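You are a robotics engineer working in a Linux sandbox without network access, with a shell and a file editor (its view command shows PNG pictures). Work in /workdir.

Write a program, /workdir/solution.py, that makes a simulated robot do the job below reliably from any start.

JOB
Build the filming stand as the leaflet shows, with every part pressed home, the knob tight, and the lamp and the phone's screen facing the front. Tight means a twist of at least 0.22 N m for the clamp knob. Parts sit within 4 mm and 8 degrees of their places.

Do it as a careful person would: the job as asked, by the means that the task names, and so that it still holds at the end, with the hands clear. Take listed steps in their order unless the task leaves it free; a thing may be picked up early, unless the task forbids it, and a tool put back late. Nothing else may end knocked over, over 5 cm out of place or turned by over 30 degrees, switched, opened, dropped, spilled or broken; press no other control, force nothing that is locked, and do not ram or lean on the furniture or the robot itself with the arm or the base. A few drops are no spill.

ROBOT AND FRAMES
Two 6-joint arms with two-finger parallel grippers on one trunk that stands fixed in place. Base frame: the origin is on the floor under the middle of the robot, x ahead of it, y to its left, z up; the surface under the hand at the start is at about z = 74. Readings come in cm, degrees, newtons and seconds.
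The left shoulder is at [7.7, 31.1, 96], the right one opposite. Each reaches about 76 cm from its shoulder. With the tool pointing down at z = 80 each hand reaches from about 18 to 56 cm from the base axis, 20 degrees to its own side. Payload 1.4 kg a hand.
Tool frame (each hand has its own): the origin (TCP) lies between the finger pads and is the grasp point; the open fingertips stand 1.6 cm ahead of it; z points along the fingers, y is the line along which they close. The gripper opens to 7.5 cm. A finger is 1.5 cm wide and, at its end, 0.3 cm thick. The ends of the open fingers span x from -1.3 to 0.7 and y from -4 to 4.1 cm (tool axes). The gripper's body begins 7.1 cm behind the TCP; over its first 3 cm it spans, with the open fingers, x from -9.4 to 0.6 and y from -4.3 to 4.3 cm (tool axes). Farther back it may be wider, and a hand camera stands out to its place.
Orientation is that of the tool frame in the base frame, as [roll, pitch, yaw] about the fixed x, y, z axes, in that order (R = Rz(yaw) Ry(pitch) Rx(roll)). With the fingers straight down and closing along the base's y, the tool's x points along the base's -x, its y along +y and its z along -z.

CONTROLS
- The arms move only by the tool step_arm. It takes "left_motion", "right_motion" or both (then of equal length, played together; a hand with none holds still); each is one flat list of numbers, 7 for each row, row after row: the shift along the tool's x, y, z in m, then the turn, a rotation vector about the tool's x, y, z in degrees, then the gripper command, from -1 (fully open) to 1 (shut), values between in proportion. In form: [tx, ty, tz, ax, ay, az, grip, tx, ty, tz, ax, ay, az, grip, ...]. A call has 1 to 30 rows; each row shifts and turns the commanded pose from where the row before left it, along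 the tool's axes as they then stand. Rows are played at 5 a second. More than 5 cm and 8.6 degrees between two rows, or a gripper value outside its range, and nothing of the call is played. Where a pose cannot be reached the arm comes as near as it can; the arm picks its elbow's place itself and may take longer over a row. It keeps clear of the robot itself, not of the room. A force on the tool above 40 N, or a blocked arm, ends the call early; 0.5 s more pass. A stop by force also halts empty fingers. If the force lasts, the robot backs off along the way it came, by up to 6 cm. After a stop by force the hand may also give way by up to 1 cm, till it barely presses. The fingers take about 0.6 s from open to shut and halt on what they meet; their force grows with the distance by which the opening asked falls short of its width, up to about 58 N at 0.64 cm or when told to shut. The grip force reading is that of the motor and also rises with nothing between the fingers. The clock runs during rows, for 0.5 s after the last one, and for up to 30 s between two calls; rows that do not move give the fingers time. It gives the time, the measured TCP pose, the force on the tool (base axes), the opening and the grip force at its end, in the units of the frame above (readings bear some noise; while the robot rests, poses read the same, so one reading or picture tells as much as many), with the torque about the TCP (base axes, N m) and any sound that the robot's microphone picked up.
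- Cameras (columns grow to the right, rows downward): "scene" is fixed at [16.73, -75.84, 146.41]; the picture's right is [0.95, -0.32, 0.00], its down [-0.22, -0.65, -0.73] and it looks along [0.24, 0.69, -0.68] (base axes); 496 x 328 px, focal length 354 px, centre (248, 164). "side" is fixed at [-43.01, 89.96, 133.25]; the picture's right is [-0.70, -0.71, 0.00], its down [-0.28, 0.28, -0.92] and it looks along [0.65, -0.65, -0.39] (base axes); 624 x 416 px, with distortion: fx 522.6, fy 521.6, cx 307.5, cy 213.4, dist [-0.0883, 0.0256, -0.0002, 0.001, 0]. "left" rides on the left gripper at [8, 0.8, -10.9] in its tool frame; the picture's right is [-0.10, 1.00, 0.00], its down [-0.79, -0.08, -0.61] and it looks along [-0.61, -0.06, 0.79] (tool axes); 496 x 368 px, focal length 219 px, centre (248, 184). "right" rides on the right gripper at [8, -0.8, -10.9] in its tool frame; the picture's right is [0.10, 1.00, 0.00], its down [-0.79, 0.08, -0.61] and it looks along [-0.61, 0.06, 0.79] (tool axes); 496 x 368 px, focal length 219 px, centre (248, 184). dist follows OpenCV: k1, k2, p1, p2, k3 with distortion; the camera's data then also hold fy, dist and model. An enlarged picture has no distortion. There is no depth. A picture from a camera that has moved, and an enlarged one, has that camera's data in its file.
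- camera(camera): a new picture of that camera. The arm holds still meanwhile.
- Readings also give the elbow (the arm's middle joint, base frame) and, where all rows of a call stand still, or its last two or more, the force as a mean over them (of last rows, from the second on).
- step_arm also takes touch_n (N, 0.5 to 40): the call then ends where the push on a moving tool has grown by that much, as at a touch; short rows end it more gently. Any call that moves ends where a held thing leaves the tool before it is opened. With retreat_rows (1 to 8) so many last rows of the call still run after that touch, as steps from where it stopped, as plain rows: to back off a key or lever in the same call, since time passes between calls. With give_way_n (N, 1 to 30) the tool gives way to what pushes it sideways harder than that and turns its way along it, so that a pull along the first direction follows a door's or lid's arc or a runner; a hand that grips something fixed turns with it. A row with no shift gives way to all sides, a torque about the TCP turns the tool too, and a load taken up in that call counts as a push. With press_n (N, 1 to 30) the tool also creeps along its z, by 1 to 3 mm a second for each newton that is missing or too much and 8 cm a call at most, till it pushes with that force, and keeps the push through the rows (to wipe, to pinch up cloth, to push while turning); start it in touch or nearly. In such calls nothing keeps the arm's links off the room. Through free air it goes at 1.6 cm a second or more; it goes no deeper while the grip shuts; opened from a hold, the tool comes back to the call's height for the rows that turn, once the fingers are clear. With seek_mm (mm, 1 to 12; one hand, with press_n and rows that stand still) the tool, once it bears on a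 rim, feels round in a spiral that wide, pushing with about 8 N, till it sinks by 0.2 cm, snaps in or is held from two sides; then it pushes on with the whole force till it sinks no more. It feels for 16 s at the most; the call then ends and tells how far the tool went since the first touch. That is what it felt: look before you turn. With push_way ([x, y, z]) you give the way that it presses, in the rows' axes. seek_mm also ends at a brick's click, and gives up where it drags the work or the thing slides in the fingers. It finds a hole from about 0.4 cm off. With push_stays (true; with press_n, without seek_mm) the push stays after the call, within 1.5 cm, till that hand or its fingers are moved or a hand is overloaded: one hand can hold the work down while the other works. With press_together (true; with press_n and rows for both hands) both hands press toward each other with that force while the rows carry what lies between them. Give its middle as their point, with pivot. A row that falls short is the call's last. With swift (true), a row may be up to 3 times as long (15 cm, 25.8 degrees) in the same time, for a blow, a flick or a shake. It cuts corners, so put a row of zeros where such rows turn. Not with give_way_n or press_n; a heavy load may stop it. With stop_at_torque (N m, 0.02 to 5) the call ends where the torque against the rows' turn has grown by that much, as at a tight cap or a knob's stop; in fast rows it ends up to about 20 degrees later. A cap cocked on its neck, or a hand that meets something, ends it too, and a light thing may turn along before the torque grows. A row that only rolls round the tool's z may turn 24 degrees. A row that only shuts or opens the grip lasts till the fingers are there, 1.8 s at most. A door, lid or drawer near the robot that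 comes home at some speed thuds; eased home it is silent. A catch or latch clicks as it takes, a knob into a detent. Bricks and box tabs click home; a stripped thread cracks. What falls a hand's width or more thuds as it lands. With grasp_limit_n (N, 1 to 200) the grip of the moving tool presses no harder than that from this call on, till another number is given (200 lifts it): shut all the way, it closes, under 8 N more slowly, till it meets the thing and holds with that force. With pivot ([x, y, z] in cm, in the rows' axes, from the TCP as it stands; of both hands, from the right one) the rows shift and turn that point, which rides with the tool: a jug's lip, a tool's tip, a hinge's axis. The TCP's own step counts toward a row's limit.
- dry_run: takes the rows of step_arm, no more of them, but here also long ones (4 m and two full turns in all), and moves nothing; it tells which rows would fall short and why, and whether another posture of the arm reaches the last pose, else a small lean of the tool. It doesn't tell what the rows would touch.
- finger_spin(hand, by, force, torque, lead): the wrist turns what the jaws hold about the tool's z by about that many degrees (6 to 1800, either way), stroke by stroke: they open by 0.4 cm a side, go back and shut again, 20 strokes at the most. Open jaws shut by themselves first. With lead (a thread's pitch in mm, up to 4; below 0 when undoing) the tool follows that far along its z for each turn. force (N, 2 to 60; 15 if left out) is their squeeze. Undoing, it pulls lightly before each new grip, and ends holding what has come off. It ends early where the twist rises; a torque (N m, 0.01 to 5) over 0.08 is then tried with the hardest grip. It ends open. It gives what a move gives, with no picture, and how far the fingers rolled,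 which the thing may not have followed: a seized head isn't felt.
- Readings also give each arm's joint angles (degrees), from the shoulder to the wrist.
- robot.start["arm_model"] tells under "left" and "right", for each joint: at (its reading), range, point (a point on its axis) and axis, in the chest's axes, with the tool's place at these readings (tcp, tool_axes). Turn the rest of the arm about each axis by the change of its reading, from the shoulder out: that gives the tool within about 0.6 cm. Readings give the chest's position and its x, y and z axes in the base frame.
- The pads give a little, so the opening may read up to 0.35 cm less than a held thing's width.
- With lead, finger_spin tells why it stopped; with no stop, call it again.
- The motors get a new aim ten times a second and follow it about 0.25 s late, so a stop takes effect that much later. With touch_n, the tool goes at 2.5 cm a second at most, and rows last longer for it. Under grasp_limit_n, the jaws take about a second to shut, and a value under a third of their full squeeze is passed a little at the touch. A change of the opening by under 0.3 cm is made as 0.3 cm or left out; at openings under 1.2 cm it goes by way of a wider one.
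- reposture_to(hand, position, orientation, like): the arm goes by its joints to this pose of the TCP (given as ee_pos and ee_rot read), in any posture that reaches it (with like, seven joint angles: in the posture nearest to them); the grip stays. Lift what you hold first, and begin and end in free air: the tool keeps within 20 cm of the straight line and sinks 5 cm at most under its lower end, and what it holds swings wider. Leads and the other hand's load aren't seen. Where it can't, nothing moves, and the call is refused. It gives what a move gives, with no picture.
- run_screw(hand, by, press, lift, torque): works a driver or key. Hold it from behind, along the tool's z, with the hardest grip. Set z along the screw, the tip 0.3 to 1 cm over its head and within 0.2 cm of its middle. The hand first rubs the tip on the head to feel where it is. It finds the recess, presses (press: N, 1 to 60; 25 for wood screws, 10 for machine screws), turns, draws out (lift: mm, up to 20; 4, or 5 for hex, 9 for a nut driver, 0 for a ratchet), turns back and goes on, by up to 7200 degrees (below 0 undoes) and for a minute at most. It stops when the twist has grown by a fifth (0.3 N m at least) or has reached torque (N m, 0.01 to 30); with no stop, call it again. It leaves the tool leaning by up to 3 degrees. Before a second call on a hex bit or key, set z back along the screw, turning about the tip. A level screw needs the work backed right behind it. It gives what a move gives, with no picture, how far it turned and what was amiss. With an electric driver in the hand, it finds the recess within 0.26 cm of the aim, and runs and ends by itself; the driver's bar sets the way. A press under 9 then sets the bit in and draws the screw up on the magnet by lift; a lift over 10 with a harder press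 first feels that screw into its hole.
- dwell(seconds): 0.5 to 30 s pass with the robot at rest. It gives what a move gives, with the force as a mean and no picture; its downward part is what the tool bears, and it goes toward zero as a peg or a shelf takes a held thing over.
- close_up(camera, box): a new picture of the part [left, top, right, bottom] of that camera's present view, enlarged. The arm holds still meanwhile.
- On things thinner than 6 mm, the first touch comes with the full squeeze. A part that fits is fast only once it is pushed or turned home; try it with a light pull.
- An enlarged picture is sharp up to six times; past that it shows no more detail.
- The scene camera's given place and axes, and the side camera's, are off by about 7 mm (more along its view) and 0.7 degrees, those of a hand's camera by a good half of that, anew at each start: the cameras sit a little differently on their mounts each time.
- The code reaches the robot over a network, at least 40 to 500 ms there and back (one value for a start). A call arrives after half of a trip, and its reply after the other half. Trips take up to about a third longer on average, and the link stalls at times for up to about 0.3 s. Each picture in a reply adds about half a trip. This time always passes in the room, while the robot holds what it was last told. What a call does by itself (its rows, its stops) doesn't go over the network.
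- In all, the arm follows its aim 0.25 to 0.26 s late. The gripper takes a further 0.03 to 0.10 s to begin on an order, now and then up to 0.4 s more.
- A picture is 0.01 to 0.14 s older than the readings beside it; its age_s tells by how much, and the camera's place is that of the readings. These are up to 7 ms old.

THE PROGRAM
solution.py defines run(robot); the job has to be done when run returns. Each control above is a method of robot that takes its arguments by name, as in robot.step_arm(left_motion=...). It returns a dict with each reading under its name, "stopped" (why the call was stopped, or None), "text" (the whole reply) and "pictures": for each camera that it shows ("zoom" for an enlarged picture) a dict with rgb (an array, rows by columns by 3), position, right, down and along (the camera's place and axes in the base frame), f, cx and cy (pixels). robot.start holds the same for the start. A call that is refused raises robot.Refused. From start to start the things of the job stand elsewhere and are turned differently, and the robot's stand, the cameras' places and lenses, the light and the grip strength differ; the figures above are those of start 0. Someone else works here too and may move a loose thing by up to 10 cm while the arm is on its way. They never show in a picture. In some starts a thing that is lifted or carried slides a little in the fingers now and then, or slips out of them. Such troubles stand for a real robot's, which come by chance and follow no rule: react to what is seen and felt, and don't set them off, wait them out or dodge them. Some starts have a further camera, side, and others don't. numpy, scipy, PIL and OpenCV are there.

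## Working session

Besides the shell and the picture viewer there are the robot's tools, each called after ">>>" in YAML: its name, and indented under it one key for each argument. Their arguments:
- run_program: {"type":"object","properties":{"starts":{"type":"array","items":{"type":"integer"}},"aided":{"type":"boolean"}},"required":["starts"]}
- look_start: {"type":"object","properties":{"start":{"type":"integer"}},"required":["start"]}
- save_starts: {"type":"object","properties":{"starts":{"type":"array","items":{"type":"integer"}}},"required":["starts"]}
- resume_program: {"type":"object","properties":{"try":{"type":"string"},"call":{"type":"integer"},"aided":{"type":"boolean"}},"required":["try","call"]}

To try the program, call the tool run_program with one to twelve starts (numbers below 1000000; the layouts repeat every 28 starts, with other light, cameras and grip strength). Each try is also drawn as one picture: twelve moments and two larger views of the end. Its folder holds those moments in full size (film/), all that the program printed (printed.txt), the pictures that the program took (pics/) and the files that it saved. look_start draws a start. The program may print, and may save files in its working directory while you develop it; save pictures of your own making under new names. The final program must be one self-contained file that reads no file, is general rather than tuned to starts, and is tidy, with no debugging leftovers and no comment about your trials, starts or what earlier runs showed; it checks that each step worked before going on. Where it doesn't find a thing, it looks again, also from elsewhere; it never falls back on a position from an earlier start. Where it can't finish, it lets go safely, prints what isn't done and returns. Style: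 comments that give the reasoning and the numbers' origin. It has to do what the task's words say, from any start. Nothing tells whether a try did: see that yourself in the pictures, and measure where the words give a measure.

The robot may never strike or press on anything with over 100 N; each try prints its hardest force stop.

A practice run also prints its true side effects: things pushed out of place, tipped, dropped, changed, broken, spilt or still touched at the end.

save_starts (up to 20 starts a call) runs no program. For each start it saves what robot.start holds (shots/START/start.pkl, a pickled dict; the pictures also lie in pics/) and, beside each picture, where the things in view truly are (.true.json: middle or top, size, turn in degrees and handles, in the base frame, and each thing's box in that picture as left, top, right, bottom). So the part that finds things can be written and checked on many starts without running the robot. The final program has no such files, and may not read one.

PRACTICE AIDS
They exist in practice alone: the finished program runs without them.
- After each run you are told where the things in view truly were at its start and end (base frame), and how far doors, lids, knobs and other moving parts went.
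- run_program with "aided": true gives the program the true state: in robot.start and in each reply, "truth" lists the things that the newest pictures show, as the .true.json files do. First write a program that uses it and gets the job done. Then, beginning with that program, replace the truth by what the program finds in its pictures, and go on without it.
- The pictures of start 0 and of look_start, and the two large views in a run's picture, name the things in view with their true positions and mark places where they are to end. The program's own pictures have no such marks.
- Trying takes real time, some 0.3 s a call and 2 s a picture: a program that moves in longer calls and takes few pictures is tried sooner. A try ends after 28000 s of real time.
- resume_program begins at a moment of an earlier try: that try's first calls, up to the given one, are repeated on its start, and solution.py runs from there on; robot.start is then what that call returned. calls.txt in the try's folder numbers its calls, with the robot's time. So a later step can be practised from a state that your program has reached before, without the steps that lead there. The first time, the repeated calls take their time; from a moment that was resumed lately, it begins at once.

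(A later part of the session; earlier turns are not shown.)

```bash
cd /workdir && cat src/h_plan.py
```

```text
from g_bench import *

# --------------------------------------------------------------------------------------
# Choosing how to take a thing up, and how to get it from there into a grasp that suits its
# goal: directly, by passing it to the other hand, or by putting it down somewhere handier.
# Costs are plain numbers: about 1 for an easy move, infinite if blocked or out of reach.
# --------------------------------------------------------------------------------------
BACK, STAND_OFF = 3.5, 9.0  # a hand comes in and leaves along its fingers from this far: at the table, at the other hand
REGRASP, PASS, PUT = 2.5, 1.5, 5.0
SKEWS = np.array([40, 10, 46, 0.9, 0.9])  # how far a pinch may be off square, in degrees and cm; pads hold to some 45 degrees


class Holds:
    """Tool poses in a thing's frame, each with the width that it grips and a cost."""

    def __init__(self, poses, widths, costs):
        self.poses, self.widths, self.costs = np.array(poses), np.array(widths), np.array(costs, float)

    def __getitem__(self, index):
        return Holds(self.poses[index], self.widths[index], self.costs[index])

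    def __len__(self):
        return len(self.poses)

    def costing(self, costs):
        return Holds(self.poses, self.widths, costs)

    def varied(self, count, kind):
        """Indices of the cheapest few that are unlike each other."""
        order, chosen = np.argsort(self.costs)[:np.isfinite(self.costs).sum()], []
        marks = apply(self.poses, np.array([(0, 0, 0), (0, 0, -4), (3, 0, 0)]))
        while len(order) and len(chosen) < count:
            chosen.append(order[0])
            twins = apply(kind.symmetries, marks[order[0]])
            order = order[np.linalg.norm(marks[order, None] - twins, axis=-1).max(2).min(1) > 0.9]
        return np.array(chosen, int)


@functools.lru_cache(None)
def all_holds(kind):
    """The holds at which only the pads touch a thing."""
    found = []
    for (middle, axis, width, cost), way, angle in itertools.product(kind.grips, (1, -1), range(0, 360, 5)):
        G = shift(*middle) @ swing(Y, way * axis) @ turn(Y, angle) @ shift(z=-PAD)
        points = apply(G @ np.array([shift(z=z) for z in (0.2, -1, -2.5)]), hand_points(width + 0.3))
        if (kind.body.distance(points) - HAND[:, 3]).min() > 0:
            found.append((G, width, cost))
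    return Holds(*zip(*found))


def skewed(squares, skews):
    """Tool poses turned about the middle of their pads and shifted in the pads' plane."""
    motions = np.tile(np.eye(4), (len(skews), 1, 1))
    motions[:, :3, :3], motions[:, (0, 2), 3] = rotations(np.radians(skews[:, :3])), skews[:, 3:] + (0, PAD)
    return squares @ motions @ shift(z=-PAD)


def pinches(kind, poses):
    """These poses centred on what lies between the pads, and how much that narrows within 0.35 cm of the fingertips."""
    x, y, z = np.moveaxis(apply(inv(poses), kind.skin), -1, 0)
    low, high, inner_low, inner_high = (sign * np.where((np.abs(x) < 0.6) & (z < tip), sign * y, -9).max(1)
                                        for tip in (1.35, 1.0) for sign in (-1, 1))
    centred = poses.copy()
    centred[:, :3, 3] += poses[:, :3, 1] * ((low + high) / 2)[:, None]
    taper = np.where((high - low > 0.8) & (high - low < 6.6), np.maximum(inner_low - low, high - inner_high), 9)
    return Holds(centred, np.clip(high - low + 0.1, 0, WIDEST), np.zeros(len(poses))), taper


class Goal:
    """A pose in a parent frame, reached from above.

    The thing enters its parent depth above the pose, after passing over a stud of some height.
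    It may be let go up to short above the pose. finish: "press", "turn", or "slide" for
    what slides home by its own weight. "slot" is for a long thing that goes in corner first.
    """

    def __init__(self, parent, local, depth=0.0, finish=None, short=0.0, stud=0.0):
        self.parent, self.local, self.depth, self.finish = parent, local, depth, finish
        self.short, self.rise = short, depth + stud + 1.2

    @property
    def T(self):
        return self.parent.T @ self.local


class Pick:
    """An arm, its tool's pose in the thing's frame, the width there and the opening to come in with."""

    def __init__(self, cost, arm, grasp, width, opening, ease=0.0, skewed=False):
        self.cost, self.arm, self.grasp, self.width, self.opening = cost, arm, grasp, width, opening
        self.ease, self.skewed = ease, skewed


class Drop:
    """Where an arm's load is to go: a goal, the thing's turn there, how far short it is let go, and its point that leads."""

    def __init__(self, cost, arm, goal, symmetry=np.eye(4), short=0.0, tip=np.zeros(3)):
        self.cost, self.arm, self.goal, self.symmetry, self.short, self.tip = cost, arm, goal, symmetry, short, tip

    @property
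    def T(self):
        return self.goal.T @ self.symmetry

    @property
    def mouth(self):
        return apply(self.T, self.tip) + self.goal.depth * Z

    @property
    def offset(self):
        """From where the leading point is to end, to where it is."""
        return apply(self.arm.load.T, self.tip) - apply(self.T, self.tip)

    def tool_at(self, height):
        """The tool's pose at which its load is this far above its end."""
        return shift(z=height) @ self.T @ inv(self.arm.load.local)


def slant(tools):
    return np.degrees(np.arccos(np.clip(-tools[..., 2, 2], -1, 1)))


def wrist_lever(tools):
    """How far to the side of the TCP the wrist stands."""
    return np.linalg.norm(tools[..., :2, 0] * TOOL[0] + tools[..., :2, 2] * TOOL[1], axis=-1)


def strain(arm, tools, rise=0.0, back=BACK, easy_slant=40):
    """The cost of working at each tool pose: more near the joints' limits, and more aslant."""
    room = leeway(arm.joints(tools, True))
    good = (room > 1) & (slant(tools) < 105)
    for T in (tools[good] @ shift(z=-back), shift(z=rise) @ tools[good]):
        room[good] = np.minimum(room[good], leeway(arm.joints(T, True)))
    return np.where(good & (room > 1), 5 / np.maximum(room, 1) + (slant(tools) / easy_slant) ** 2, np.inf)


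def finite(costs):
    return np.flatnonzero(np.isfinite(costs))


class Planner:
    def __init__(self, bench):
        self.bench, self.arms, self.tried = bench, list(bench.arms.values()), []

    # ---- the cost of one move, for many tool poses at once

    def crowding(self, stations, obstacles):
        """The cost of the hand's nearness to things over some stations (tool poses, openings)."""
        gap = np.full(len(stations[0][0]), 4.0)
        for tools, openings in stations:
            left = np.flatnonzero(gap > 0.05)
            gap[left] = np.minimum(gap[left], self.bench.hand_gaps(tools[left], openings[left], obstacles))
        return np.where(gap > 0.05, 0.25 / (np.abs(gap) + 0.1), np.inf)

    def reach(self, arm, tools, rise, obstacles):
        costs = strain(arm, tools, rise)
        left = finite(costs)
        costs[left[self.bench.arm_gaps(arm, arm.frames(arm.joints(tools[left], True)), obstacles, False) < 1]] = np.inf
        return costs

    def picking(self, arm, tools, widths, obstacles):
        """The costs of taking a thing up, and the openings to come in with."""
        costs, openings = self.reach(arm, tools, 2.5, obstacles), widths.copy()
        left = finite(costs)
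        tools, widths, spares = tools[left], widths[left], np.array([1.2, 0.7, 0.35])
        options = [0.4 / spare + self.crowding([(tools @ shift(z=-back), np.minimum(widths + 2 * spare, WIDEST))
                                                for back in (0, 1.5, BACK)], obstacles) for spare in spares]
        costs[left] += np.min(options, 0) + np.where(np.isfinite(self.crowding([(tools, widths)], obstacles)), 0, np.inf)
        openings[left] = np.minimum(widths + 2 * spares[np.argmin(options, 0)], WIDEST)
        tools, left = tools[np.isfinite(costs[left])], finite(costs)
        costs[left] += self.hemmed_in(tools, obstacles)
        return costs, openings

    def hemmed_in(self, tools, obstacles):
        """The cost of the palm's and the camera's nearness to things, at a pose and on the way up from it.

        They are far from what is being looked at, so they are less surely placed than the fingers.
        """
        palm, things = HAND[HAND[:, 4] == 0], [(shape, T) for shape, T in obstacles if shape is not WORK_BOARD.body]
        stations = [shift(z=up) @ tools @ shift(z=-back) for up, back in ((0, 0), (0, BACK), (3, 0), (3, BACK), (6, BACK), (10, 0))]
        gap = np.min([self.bench.gaps(apply(T, palm[:, :3]), palm[:, 3], things, False) for T in stations], 0)
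        return np.where(gap > 0.05, 8 * np.maximum(1 - gap / 1.3, 0), np.inf)

    def repeating(self, arm, tools):
        """The cost of being like grasps that have been tried before: what has failed once will likely fail again."""
        marks = np.array([(0, 0, 0), (0, 0, -8), (8, 0, -8)])
        return 5 * sum(np.linalg.norm(apply(tools, marks) - apply(T, marks), axis=-1).max(1) < 4 for other, T in self.tried if other is arm)

    def placing(self, arm, tools, widths, goal, obstacles):
        """The costs of bringing a thing down, and how far short of its place it must be let go."""
        costs = self.reach(arm, tools, goal.rise, obstacles)
        left, extra, shorts = finite(costs), np.full(len(tools), np.inf), np.zeros(len(tools))
        for short in np.linspace(0, goal.short, 1 + math.ceil(goal.short)):
            ends = shift(z=short) @ tools[left]
            stations = [(ends @ shift(z=-back), widths[left] + 0.9) for back in (0, 1.5, BACK)]
            stations += [(shift(z=z) @ ends, widths[left]) for z in np.linspace(0, goal.rise - short, 2 + int(goal.rise / 2.5))]
            extra[left], shorts[left] = short + self.crowding(stations, obstacles), short
            left = left[np.isinf(extra[left])]
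        return costs + extra, shorts

    def fitting(self, arm, kind, holds, goal, obstacles):
        """For each hold: the cost of fitting the part with it, the best of its turns, and how far short."""
        tools = (goal.T @ kind.symmetries[:, None] @ holds.poses).reshape(-1, 4, 4)
        costs = strain(arm, tools, goal.rise) + (slant(tools) / 40) ** 2
        # When there are many holds to judge, every fifth of a round thing's turns is enough.
        rank = costs.reshape(kind.turns, -1).argsort(0).argsort(0).ravel()
        left = finite(np.where(rank % (5 if kind.turns > 4 and len(holds) > 30 else 1) == 0, costs, np.inf))
        costs, shorts = np.full((2, len(tools)), np.inf)
        costs[left], shorts[left] = self.placing(arm, tools[left], np.tile(holds.widths, kind.turns)[left], goal, obstacles)
        # With the elbow near its stretch, a slip of some degrees in the hand would put the goal out of reach.
        costs[left] += (np.maximum(60 - arm.joints(shift(z=goal.rise) @ tools[left], True)[:, 2], 0) / 15) ** 2
        costs += (slant(tools) / 40) ** 2 + REGRASP * ((wrist_lever(tools) > 7) & (goal.finish == "press"))
        costs, shorts = costs.reshape(kind.turns, -1), shorts.reshape(kind.turns, -1)
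        # The hand's camera should have the mouth well within its picture, which is 40 degrees to either side.
        sight = np.degrees(np.arccos(unit(inv(holds.poses @ arm.mount)[:, :3, 3])[:, 2]))
        askew = np.abs(holds.poses[:, :3, 1] @ np.array([axis for _, axis, _, _ in kind.grips]).T).max(1) < 0.985
        best, rows = costs.argmin(0), np.arange(len(holds))
        return costs[best, rows] + 3 * np.clip((sight - 25) / 10, 0, 1) + 12 * askew, kind.symmetries[best], shorts[best, rows]

    # ---- from hand to hand

    def clashing(self, gives, takes):
        """For each pair of holds: the cost of the two hands' nearness as one comes in and the other leaves."""
        gap = np.full((len(gives), len(takes)), 4.0)
        gap[gives.poses[:, :3, 2] @ takes.poses[:, :3, 2].T > 0.6] = 0
        for still, moving, table in ((gives, takes, gap), (takes, gives, gap.T)):
            for row, T, width in zip(table, still.poses, still.widths):
                for back in (0, 2, 5):
                    left = np.flatnonzero(row > 0.35)
                    points = apply(inv(T) @ moving.poses[left] @ shift(z=-back), hand_points(np.minimum(moving.widths[left] + 1.6, WIDEST)))
                    row[left] = np.minimum(row[left], self.bench.gaps(points, HAND[:, 3], [(hand_outline(round(width, 1), True), np.eye(4))], False))
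        return np.where(gap > 0.35, 0.6 / np.maximum(gap, 0.35), np.inf)

    def passing(self, giver, kind, gives, takes, count):
        """Poses of a thing between the arms, and the costs of passing it there, by pose, giver's hold and taker's hold."""
        poses = np.tile(np.eye(4), (count, 1, 1))
        turns = unit(RANDOM.normal(size=(count, 4)))
        poses[:, :3, :3] = rotations(unit(turns[:, :3]) * 2 * np.arccos(turns[:, 3:]))
        middles = RANDOM.uniform((27, -24, 84), (48, 6, 102), (count, 3))
        poses[:, :3, 3] = middles - poses[:, :3, :3] @ kind.shape.middle
        a, b = (strain(arm, poses[:, None] @ holds.poses, 0, STAND_OFF, 90)
                for arm, holds in ((giver, gives), (giver.twin, takes)))
        a += (middles[:, 2:] - 84) / 30
        keep = np.isfinite(a.min(1) + b.min(1))
        return poses[keep], a[keep, :, None] + b[keep, None] + self.clashing(gives, takes) + takes.costs + PASS

    def takes(self, arm, kind, goal, obstacles):
        """The holds in which an arm can fit a part best, in all of the part's turns if these are few."""
        holds = all_holds(kind)
        if kind.turns > 4:
            holds = holds[np.abs(holds.poses[:, 1, 1]) > 0.999]
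        holds = holds.costing(holds.costs + self.fitting(arm, kind, holds, goal, obstacles)[0])
        holds = holds[holds.varied(10, kind)]
        turns = kind.symmetries[::1 + kind.turns // 12]
        return Holds((turns[:, None] @ holds.poses).reshape(-1, 4, 4), np.tile(holds.widths, len(turns)), np.tile(holds.costs, len(turns)))

    def values(self, arm, kind, holds, goal, obstacles):
        """What it costs from each hold on to get the part fitted, by this hand or by the other."""
        values = holds.costs + self.fitting(arm, kind, holds, goal, obstacles)[0]
        if values.min(initial=np.inf) > holds.costs.min(initial=np.inf) + PASS + 4:
            some, takes = holds.varied(20, kind), self.takes(arm.twin, kind, goal, obstacles)
            if len(some) and len(takes):
                costs = self.passing(arm, kind, holds[some], takes, 900)[1].min((0, 2), initial=np.inf)
                values[some] = np.minimum(values[some], holds.costs[some] + costs)
        return values

    def meeting(self, giver, goal):
        """The best pose in which to pass the load on toward its goal, and the other hand's pick there."""
        bench, taker, kind, obstacles = self.bench, giver.twin, giver.load.kind, self.bench.obstacles()
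        gives, takes = Holds([inv(giver.load.local)], [giver.width + 0.2], [0]), self.takes(taker, kind, goal, obstacles)
< truncated lines 270-294 >
...g's faces. Where they are needed few fit, so the roomiest are varied over and over."""
        kind, plain, count = thing.kind, all_holds(thing.kind), 40000
        which, skews = RANDOM.integers(len(plain), size=count), SKEWS * RANDOM.uniform(-1, 1, (count, 5))
        for step in (0.25, 0.2, 0.12, 0.08, 0):
            poses = skewed(plain.poses[which], skews)
            lowest = apply(thing.T @ poses, PALM[0].corners)[..., 2].min(1)
            keep = finite(np.where(lowest > TABLE, strain(arm, thing.T @ poses, 2.5), np.inf))[:1500 if step < 0.25 else 4000]
            holds, taper = pinches(kind, poses[keep])
            keep, holds, taper = keep[taper < 0.6], holds[taper < 0.6], taper[taper < 0.6]
            tools, openings = thing.T @ holds.poses, np.minimum(holds.widths + 1.0, WIDEST)
            own = (kind.body.distance(apply(holds.poses, hand_points(holds.widths + 0.5))) - HAND[:, 3]).min(1, initial=9)
            gap = np.min([self.bench.hand_gaps(tools @ shift(z=-back), openings, obstacles) for back in (0, BACK)], 0)
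            holds.costs = 4 + np.abs(skews[keep, :3]) @ (0.12, 0, 0.06) + 15 * np.maximum(taper - 0.2, 0)
            faults = np.maximum(0.3 - gap, 0) + np.maximum(-own, 0)
            best = keep[np.argsort(holds.costs + strain(arm, tools, 2.5) + 20 * faults)[:150]]
            if not step or not len(best):
                return holds[(own > 0) & (taper < 0.32)]
            children = np.repeat(best, 20)
            which, skews = which[np.r_[best, children]], skews[np.r_[best, children]]
            skews[len(best):] = np.clip(skews[len(best):] + step * SKEWS * RANDOM.normal(size=(len(children), 5)), -SKEWS, SKEWS)

    def pick(self, thing, goal=None):
        """The best way to take a thing up, with an eye to its goal; None if there is no way."""
        kind, options, obstacles = thing.kind, [], self.bench.obstacles(thing)
        for askew, arm in itertools.product((False, True), self.arms):
            if askew and any(option.ease < 7 and not option.skewed for option in options):
                break
            holds = self.skewed_holds(arm, thing, obstacles) if askew else all_holds(kind)
            eases, openings = self.picking(arm, thing.T @ holds.poses, holds.widths, obstacles)
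            eases += self.repeating(arm, thing.T @ holds.poses)
            left = finite(eases)
            left = left[np.argsort((eases + holds.costs)[left])[:150 if askew else None]]
            costs = (eases + holds.costs)[left]
            if goal and len(left):
                values = self.values(arm, kind, holds[left].costing(costs), goal, obstacles)
                costs = np.minimum(values, costs + PUT + 8) if kind.steady else values
            options += [Pick(cost, arm, holds.poses[i], holds.widths[i], openings[i], eases[i], askew)
                        for cost, i in zip(costs, left) if cost < np.inf]
        return min(options, key=lambda option: option.cost, default=None)

    def direct(self, arm, goal):
        """Fitting the load as it is held now."""
        held = Holds([inv(arm.load.local)], [arm.width + 0.2], [0])
        (cost,), (symmetry,), (short,) = self.fitting(arm, arm.load.kind, held, goal, self.bench.obstacles())
        return Drop(cost, arm, goal, symmetry, short)

    def spots(self, kind, rests, obstacles):
        """Poses on the board or just off its ends in which a thing can be put down, and costs: more where it is cramped."""
        board, count = self.bench.board.T, 5000
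        poses = np.tile(board, (count, 1, 1))
        poses[:, :3, :3] = rotations(np.outer(RANDOM.uniform(0, 2 * math.pi, count), Z))
        poses[:, :3, 3] = apply(board, RANDOM.uniform((-54, -17.5, 0), (54, 17.5, 0), (count, 3)))
        poses = poses @ np.array(rests)[RANDOM.integers(len(rests), size=count)]
        x, y, _ = np.abs(apply(inv(board) @ poses, kind.body.corners)).T
        poses[:, 2, 3] += (BOARD - TABLE) * (x.max(0) < 42)
        poses = poses[((x.max(0) < 42) | (x.min(0) > 42.5)) & (x.max(0) < 55) & (y.max(0) < 17.5)]
        standing = [(shape, T) for shape, T in obstacles if shape is not WORK_BOARD.body] + self.bench.reserved
        probes = kind.probes[:60]
        gaps = self.bench.gaps(apply(poses, probes), np.zeros(len(probes)), standing, False)
        return poses[gaps > 1.2], 3 / gaps[gaps > 1.2] - 0.75

    def putting(self, arm, goal=None):
        """Where to put the load down so that it can be taken up again, if there is a goal toward that."""
        bench, kind, obstacles = self.bench, arm.load.kind, self.bench.obstacles()
        grasp, spot = inv(arm.load.local), Goal(bench.room, np.eye(4), short=0.6)
        if not kind.steady:
            return None
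        poses, costs = self.spots(kind, kind.steady, obstacles)

        def turns(poses):
            """Of the thing's symmetries, that which has the hand most upright."""
            return kind.symmetries[(poses[:, 2, :3] @ (kind.symmetries @ grasp)[:, :3, 2].T).argmin(1)]

        costs += strain(arm, poses @ turns(poses) @ grasp, spot.rise) + np.linalg.norm(poses[:, :3, 3] - arm.T[:3, 3], axis=1) / 60
        order = np.argsort(costs)[:min(900, np.isfinite(costs).sum())]
        poses, costs, later = poses[order], costs[order], []
        for taker in self.arms:
            for rest in kind.steady:
                holds = all_holds(kind)
                tools = shift(60, 0, TABLE) @ rest @ holds.poses
                holds = holds.costing(holds.costs + self.crowding([(tools, np.minimum(holds.widths + 1.1, WIDEST))], []))
                holds = holds[finite(np.where(slant(tools) < 35, holds.costs, np.inf))]
                holds = holds.costing(self.values(taker, kind, holds, goal, obstacles) if goal and len(holds) else holds.costs)
                holds = holds[holds.varied(8, kind)]
                later += [(taker, S @ G, width, cost + np.where(poses[:, 2, :3] @ rest[2, :3] > 0.99, strain(taker, poses @ S @ G, 2.5), np.inf), cost)
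                          for G, width, cost in zip(holds.poses, holds.widths, holds.costs) for S in kind.symmetries[::1 + kind.turns // 6]]
        if not later or not len(poses):
            return None
        hopes = np.array([hope for _, _, _, hope, _ in later])
        order = np.argsort(costs + hopes.min(0))[:250]
        poses, costs, hopes = poses[order], costs[order], hopes[:, order]
        placing, shorts = self.placing(arm, poses @ turns(poses) @ grasp, np.full(len(poses), arm.width + 0.2), spot, obstacles)
        costs += placing + 4 * shorts
        onward, ranks = np.full(len(poses), np.inf), hopes.argsort(0).argsort(0)
        for (taker, G, width, hope, cost), hope, rank in zip(later, hopes, ranks):
            left = finite(np.where(rank < 4, costs + hope, np.inf))
            picks = self.picking(taker, poses[left] @ G, np.full(len(left), width), obstacles + bench.reserved)[0]
            onward[left] = np.minimum(onward[left], picks + cost)
        best = (costs + onward).argmin()
        if np.isfinite(costs[best] + onward[best]):
            return Drop(onward[best] + PUT, arm, Goal(bench.room, poses[best]), turns(poses)[best], shorts[best])

    def lowering(self, arm):
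        """For a load that cannot be put down steadily: the pose on the table from which it has least far to tip."""
        kind, obstacles, spot = arm.load.kind, self.bench.obstacles(), Goal(self.bench.room, np.eye(4), short=0.6)
        poses, costs = self.spots(kind, [kind.resting(down) for down in RANDOM.normal(size=(300, 3))], obstacles)
        placing, shorts = self.placing(arm, poses @ inv(arm.load.local), np.full(len(poses), arm.width + 0.2), spot, obstacles)
        costs += placing + 3 * apply(poses, kind.shape.middle[None])[:, 0, 2]
        if np.isfinite(costs).any():
            return Drop(costs.min(), arm, Goal(self.bench.room, poses[costs.argmin()]), short=shorts[costs.argmin()])

    def pressing(self, thing):
        """The grasp on a seated part that bends the soft wrist least under a push."""
        holds, options = all_holds(thing.kind), []
        for arm in self.arms:
            costs, openings = self.picking(arm, thing.T @ holds.poses, holds.widths, self.bench.obstacles(thing))
            costs += wrist_lever(thing.T @ holds.poses) / 1.5 + np.linalg.norm(apply(holds.poses, PAD * Z[None])[:, 0, :2], axis=1)
            options += [Pick(costs[i], arm, holds.poses[i], holds.widths[i], openings[i]) for i in finite(costs)]
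        if not options:
            raise Trouble(f"no way to press the {thing.name} home")
        return min(options, key=lambda option: option.cost)

    def stroke(self, knob):
        """The arm that can turn the knob furthest in one go, and its tool's poses round the knob, clockwise."""
        options = []
        for arm, lean in itertools.product(self.arms, (0, 10, -10, 20, -20)):
            circle = np.array([turn(Z, -angle) for angle in range(0, 720, 6)]) @ shift(z=1.3) @ turn(Y, 180 + lean) @ shift(z=-PAD)
            ends = np.flatnonzero(np.r_[True, strain(arm, knob.T @ circle, 1.0) > 1.5, True])
            k = np.diff(ends).argmax()
            options.append((np.diff(ends)[k] - abs(lean), arm, circle[ends[k]:ends[k + 1] - 1]))
        _, arm, poses = max(options, key=lambda option: option[0])
        if len(poses) < 6:
            raise Trouble("no hand can turn the knob")
        return arm, poses

    # ---- the base

    def base_path(self, base):
        """A way to slide the base to a good site, past the blocks and past as many parts as may be.

        There it faces the robot, within 40 cm of the left arm's foot, which can then turn the knob with
        an upright hand. Returns the base's poses, or None if it is well enough where it is, and the
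        parts that have to be moved out of its way.
        """
        bench, count = self.bench, 3000
        start = np.r_[apply(base.T, (*SOCKET, 0))[:2], heading(base.T[:, 0])]
        sites = RANDOM.uniform((33, 7, -96), (47, 24, -84), (count, 3))
        sites[0] = start[0], start[1], (start[2] + 270) % 360 - 270
        far = np.linalg.norm(sites[:, :2] - foot("left")[:2], axis=1)
        cost = ((sites[:, 0] - 38) / 5) ** 2 + ((sites[:, 1] - 13) / 4) ** 2 + ((sites[:, 2] + 90) / 5) ** 2 + 3 * np.maximum(far - 39, 0)
        sites[:, 2] += 360 * np.round((start[2] - sites[:, 2] + RANDOM.uniform(-25, 25, count)) / 360)
        vias = start + (sites - start) * RANDOM.random((count, 3)) + RANDOM.normal(size=(count, 3)) * (4, 4, 0)
        vias[0], cost[0] = start, cost[0] - 1.5
        cost += (np.linalg.norm((vias - start)[:, :2], axis=1) + np.linalg.norm((sites - vias)[:, :2], axis=1)) / 15
        states = np.concatenate([np.linspace(start + 0 * vias, vias, 13), np.linspace(vias, sites, 13)[1:]]).swapaxes(0, 1)
        paths = np.tile(np.eye(4), (count * 25, 1, 1))
        paths[:, :3, :3] = rotations(np.outer(np.radians(states[..., 2]), Z))
        paths[:, :3, 3] = np.c_[states[..., :2].reshape(-1, 2), np.full(len(paths), BOARD)]
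        paths = paths.reshape(count, 25, 4, 4) @ shift(*-np.array(SOCKET))
        # It may hang over the board's edge by 2 cm at the site and 4 cm on its way.
        overhang = (np.abs(apply(inv(bench.board.T) @ paths, BASE.body.corners[:8:2])[..., :2]) - (42, 17.5)).max((2, 3))
        cost += 20 * np.maximum(overhang[:, -1] - 2, 0) + 20 * np.maximum(overhang.max(1) - max(4, overhang[0, 0]), 0)
        best = np.argsort(cost)[:400]
        paths, cost, swept = paths[best], cost[best], {}
        for thing in bench.things:
            if thing.kind not in (BASE, WORK_BOARD):
                gaps = (np.abs(apply(inv(paths) @ thing.T, thing.kind.probes[:70])[..., :2]) - (10, 7)).max(-1).min(-1)
                lack = np.maximum(np.clip(gaps[:, 0] - 0.2, 0.1, 1.2) - gaps.min(1), np.where(best == 0, 0.8, 2) - gaps[:, -1])
                if thing.kind.steady and thing.kind.grips:
                    swept[thing] = lack > 0
                    cost += 1.2 * swept[thing]
                else:
                    cost += 20 * np.maximum(lack, 0)
        k = cost.argmin()
        return paths[k] if best[k] else None, [thing for thing in swept if swept[thing][k]]

    def dragging(self, base, path):
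        """The grasp that takes the base furthest along a path at the least strain, and that part of the path."""
        holds, obstacles, options = all_holds(BASE), self.bench.obstacles(base), []
        # The pads creep up the socket meanwhile, so they take a new hold after 18 cm or 90 degrees.
        path = path[np.cumsum([max(np.divide(apart(A, B), (18, 90))) for A, B in zip([path[0], *path], path)]) < 1]
        for arm in self.arms:
            costs, openings = self.picking(arm, base.T @ holds.poses, holds.widths, obstacles)
            costs += self.repeating(arm, base.T @ holds.poses) / 2
            left = finite(costs)
            for i, strains in zip(left, strain(arm, path[:, None] @ holds.poses[left], 1.0).T):
                far = int(np.argmax(np.r_[strains, np.inf] > 4))
                cost = costs[i] + np.max(strains[:far], initial=0) + 3 * (far < len(path)) + 8 * (1 - far / len(path))
                options.append((Pick(cost, arm, holds.poses[i], holds.widths[i], openings[i]), far))
        for pick, far in sorted(options, key=lambda option: option[0].cost):
            if far > 1 and self.bench.hand_gaps(path[:far] @ pick.grasp, pick.width + 1.2, obstacles).min() > 0.5:
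                return pick, path[:far]
        raise Trouble("no grasp to slide the base with")


def leaflet(base, placed):
    """The leaflet's steps in their order: each part's kind and its goal. placed: the parts already on."""
    yield REMOTE, Goal(base, shift(*FRAME, 1.2), 0.6, "slide", 0.5)
    yield COLUMN, Goal(base, shift(*SOCKET, 1.2), 2.2, "press")
    column = placed[COLUMN]
    for k, (kind, direction) in enumerate(((SHORT_ARM, 180), (LONG_ARM, 0), (MEDIUM_ARM, -90))):
        # The column has a collar up to 2.6 cm, a shaft up to 13.8 and a stud of 1.8; sleeves are 1.8 cm high, hubs 2.
        z, squared = 2.6 + 3.8 * k, nearest(column, base.T)
        yield SLEEVE, Goal(column, squared @ shift(z=z), 13.8 - z, "slide", max(0, 9 - z), 1.8)
        yield kind, Goal(column, squared @ shift(z=z + 1.8) @ turn(Z, direction), 12.0 - z, "slide", max(0, 7 - z), 1.8)
    yield KNOB, Goal(column, shift(z=14.0), 1.6, "turn")
    for kind, arm, length in ((CRADLE, MEDIUM_ARM, 8.0), (LAMP, LONG_ARM, 11.5), (MICROPHONE, SHORT_ARM, 7.5)):
        facing = 90 * round(heading((inv(placed[arm].T) @ base.T)[:, 0]) / 90)
        yield kind, Goal(placed[arm], shift(length, 0, 0.6) @ turn(Z, facing), 1.4, "press")
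    yield PHONE, Goal(placed[CRADLE], nearest(placed[CRADLE], base.T) @ shift(z=1.75), 1.65, "slot")
    yield WINDSCREEN, Goal(placed[MICROPHONE], shift(z=3.28), 2.82, "press")


def nearest(thing, T):
    """The symmetry of a thing that turns it most like a pose."""
    return min(thing.kind.symmetries, key=lambda S: apart(thing.T @ S, T)[1])
```

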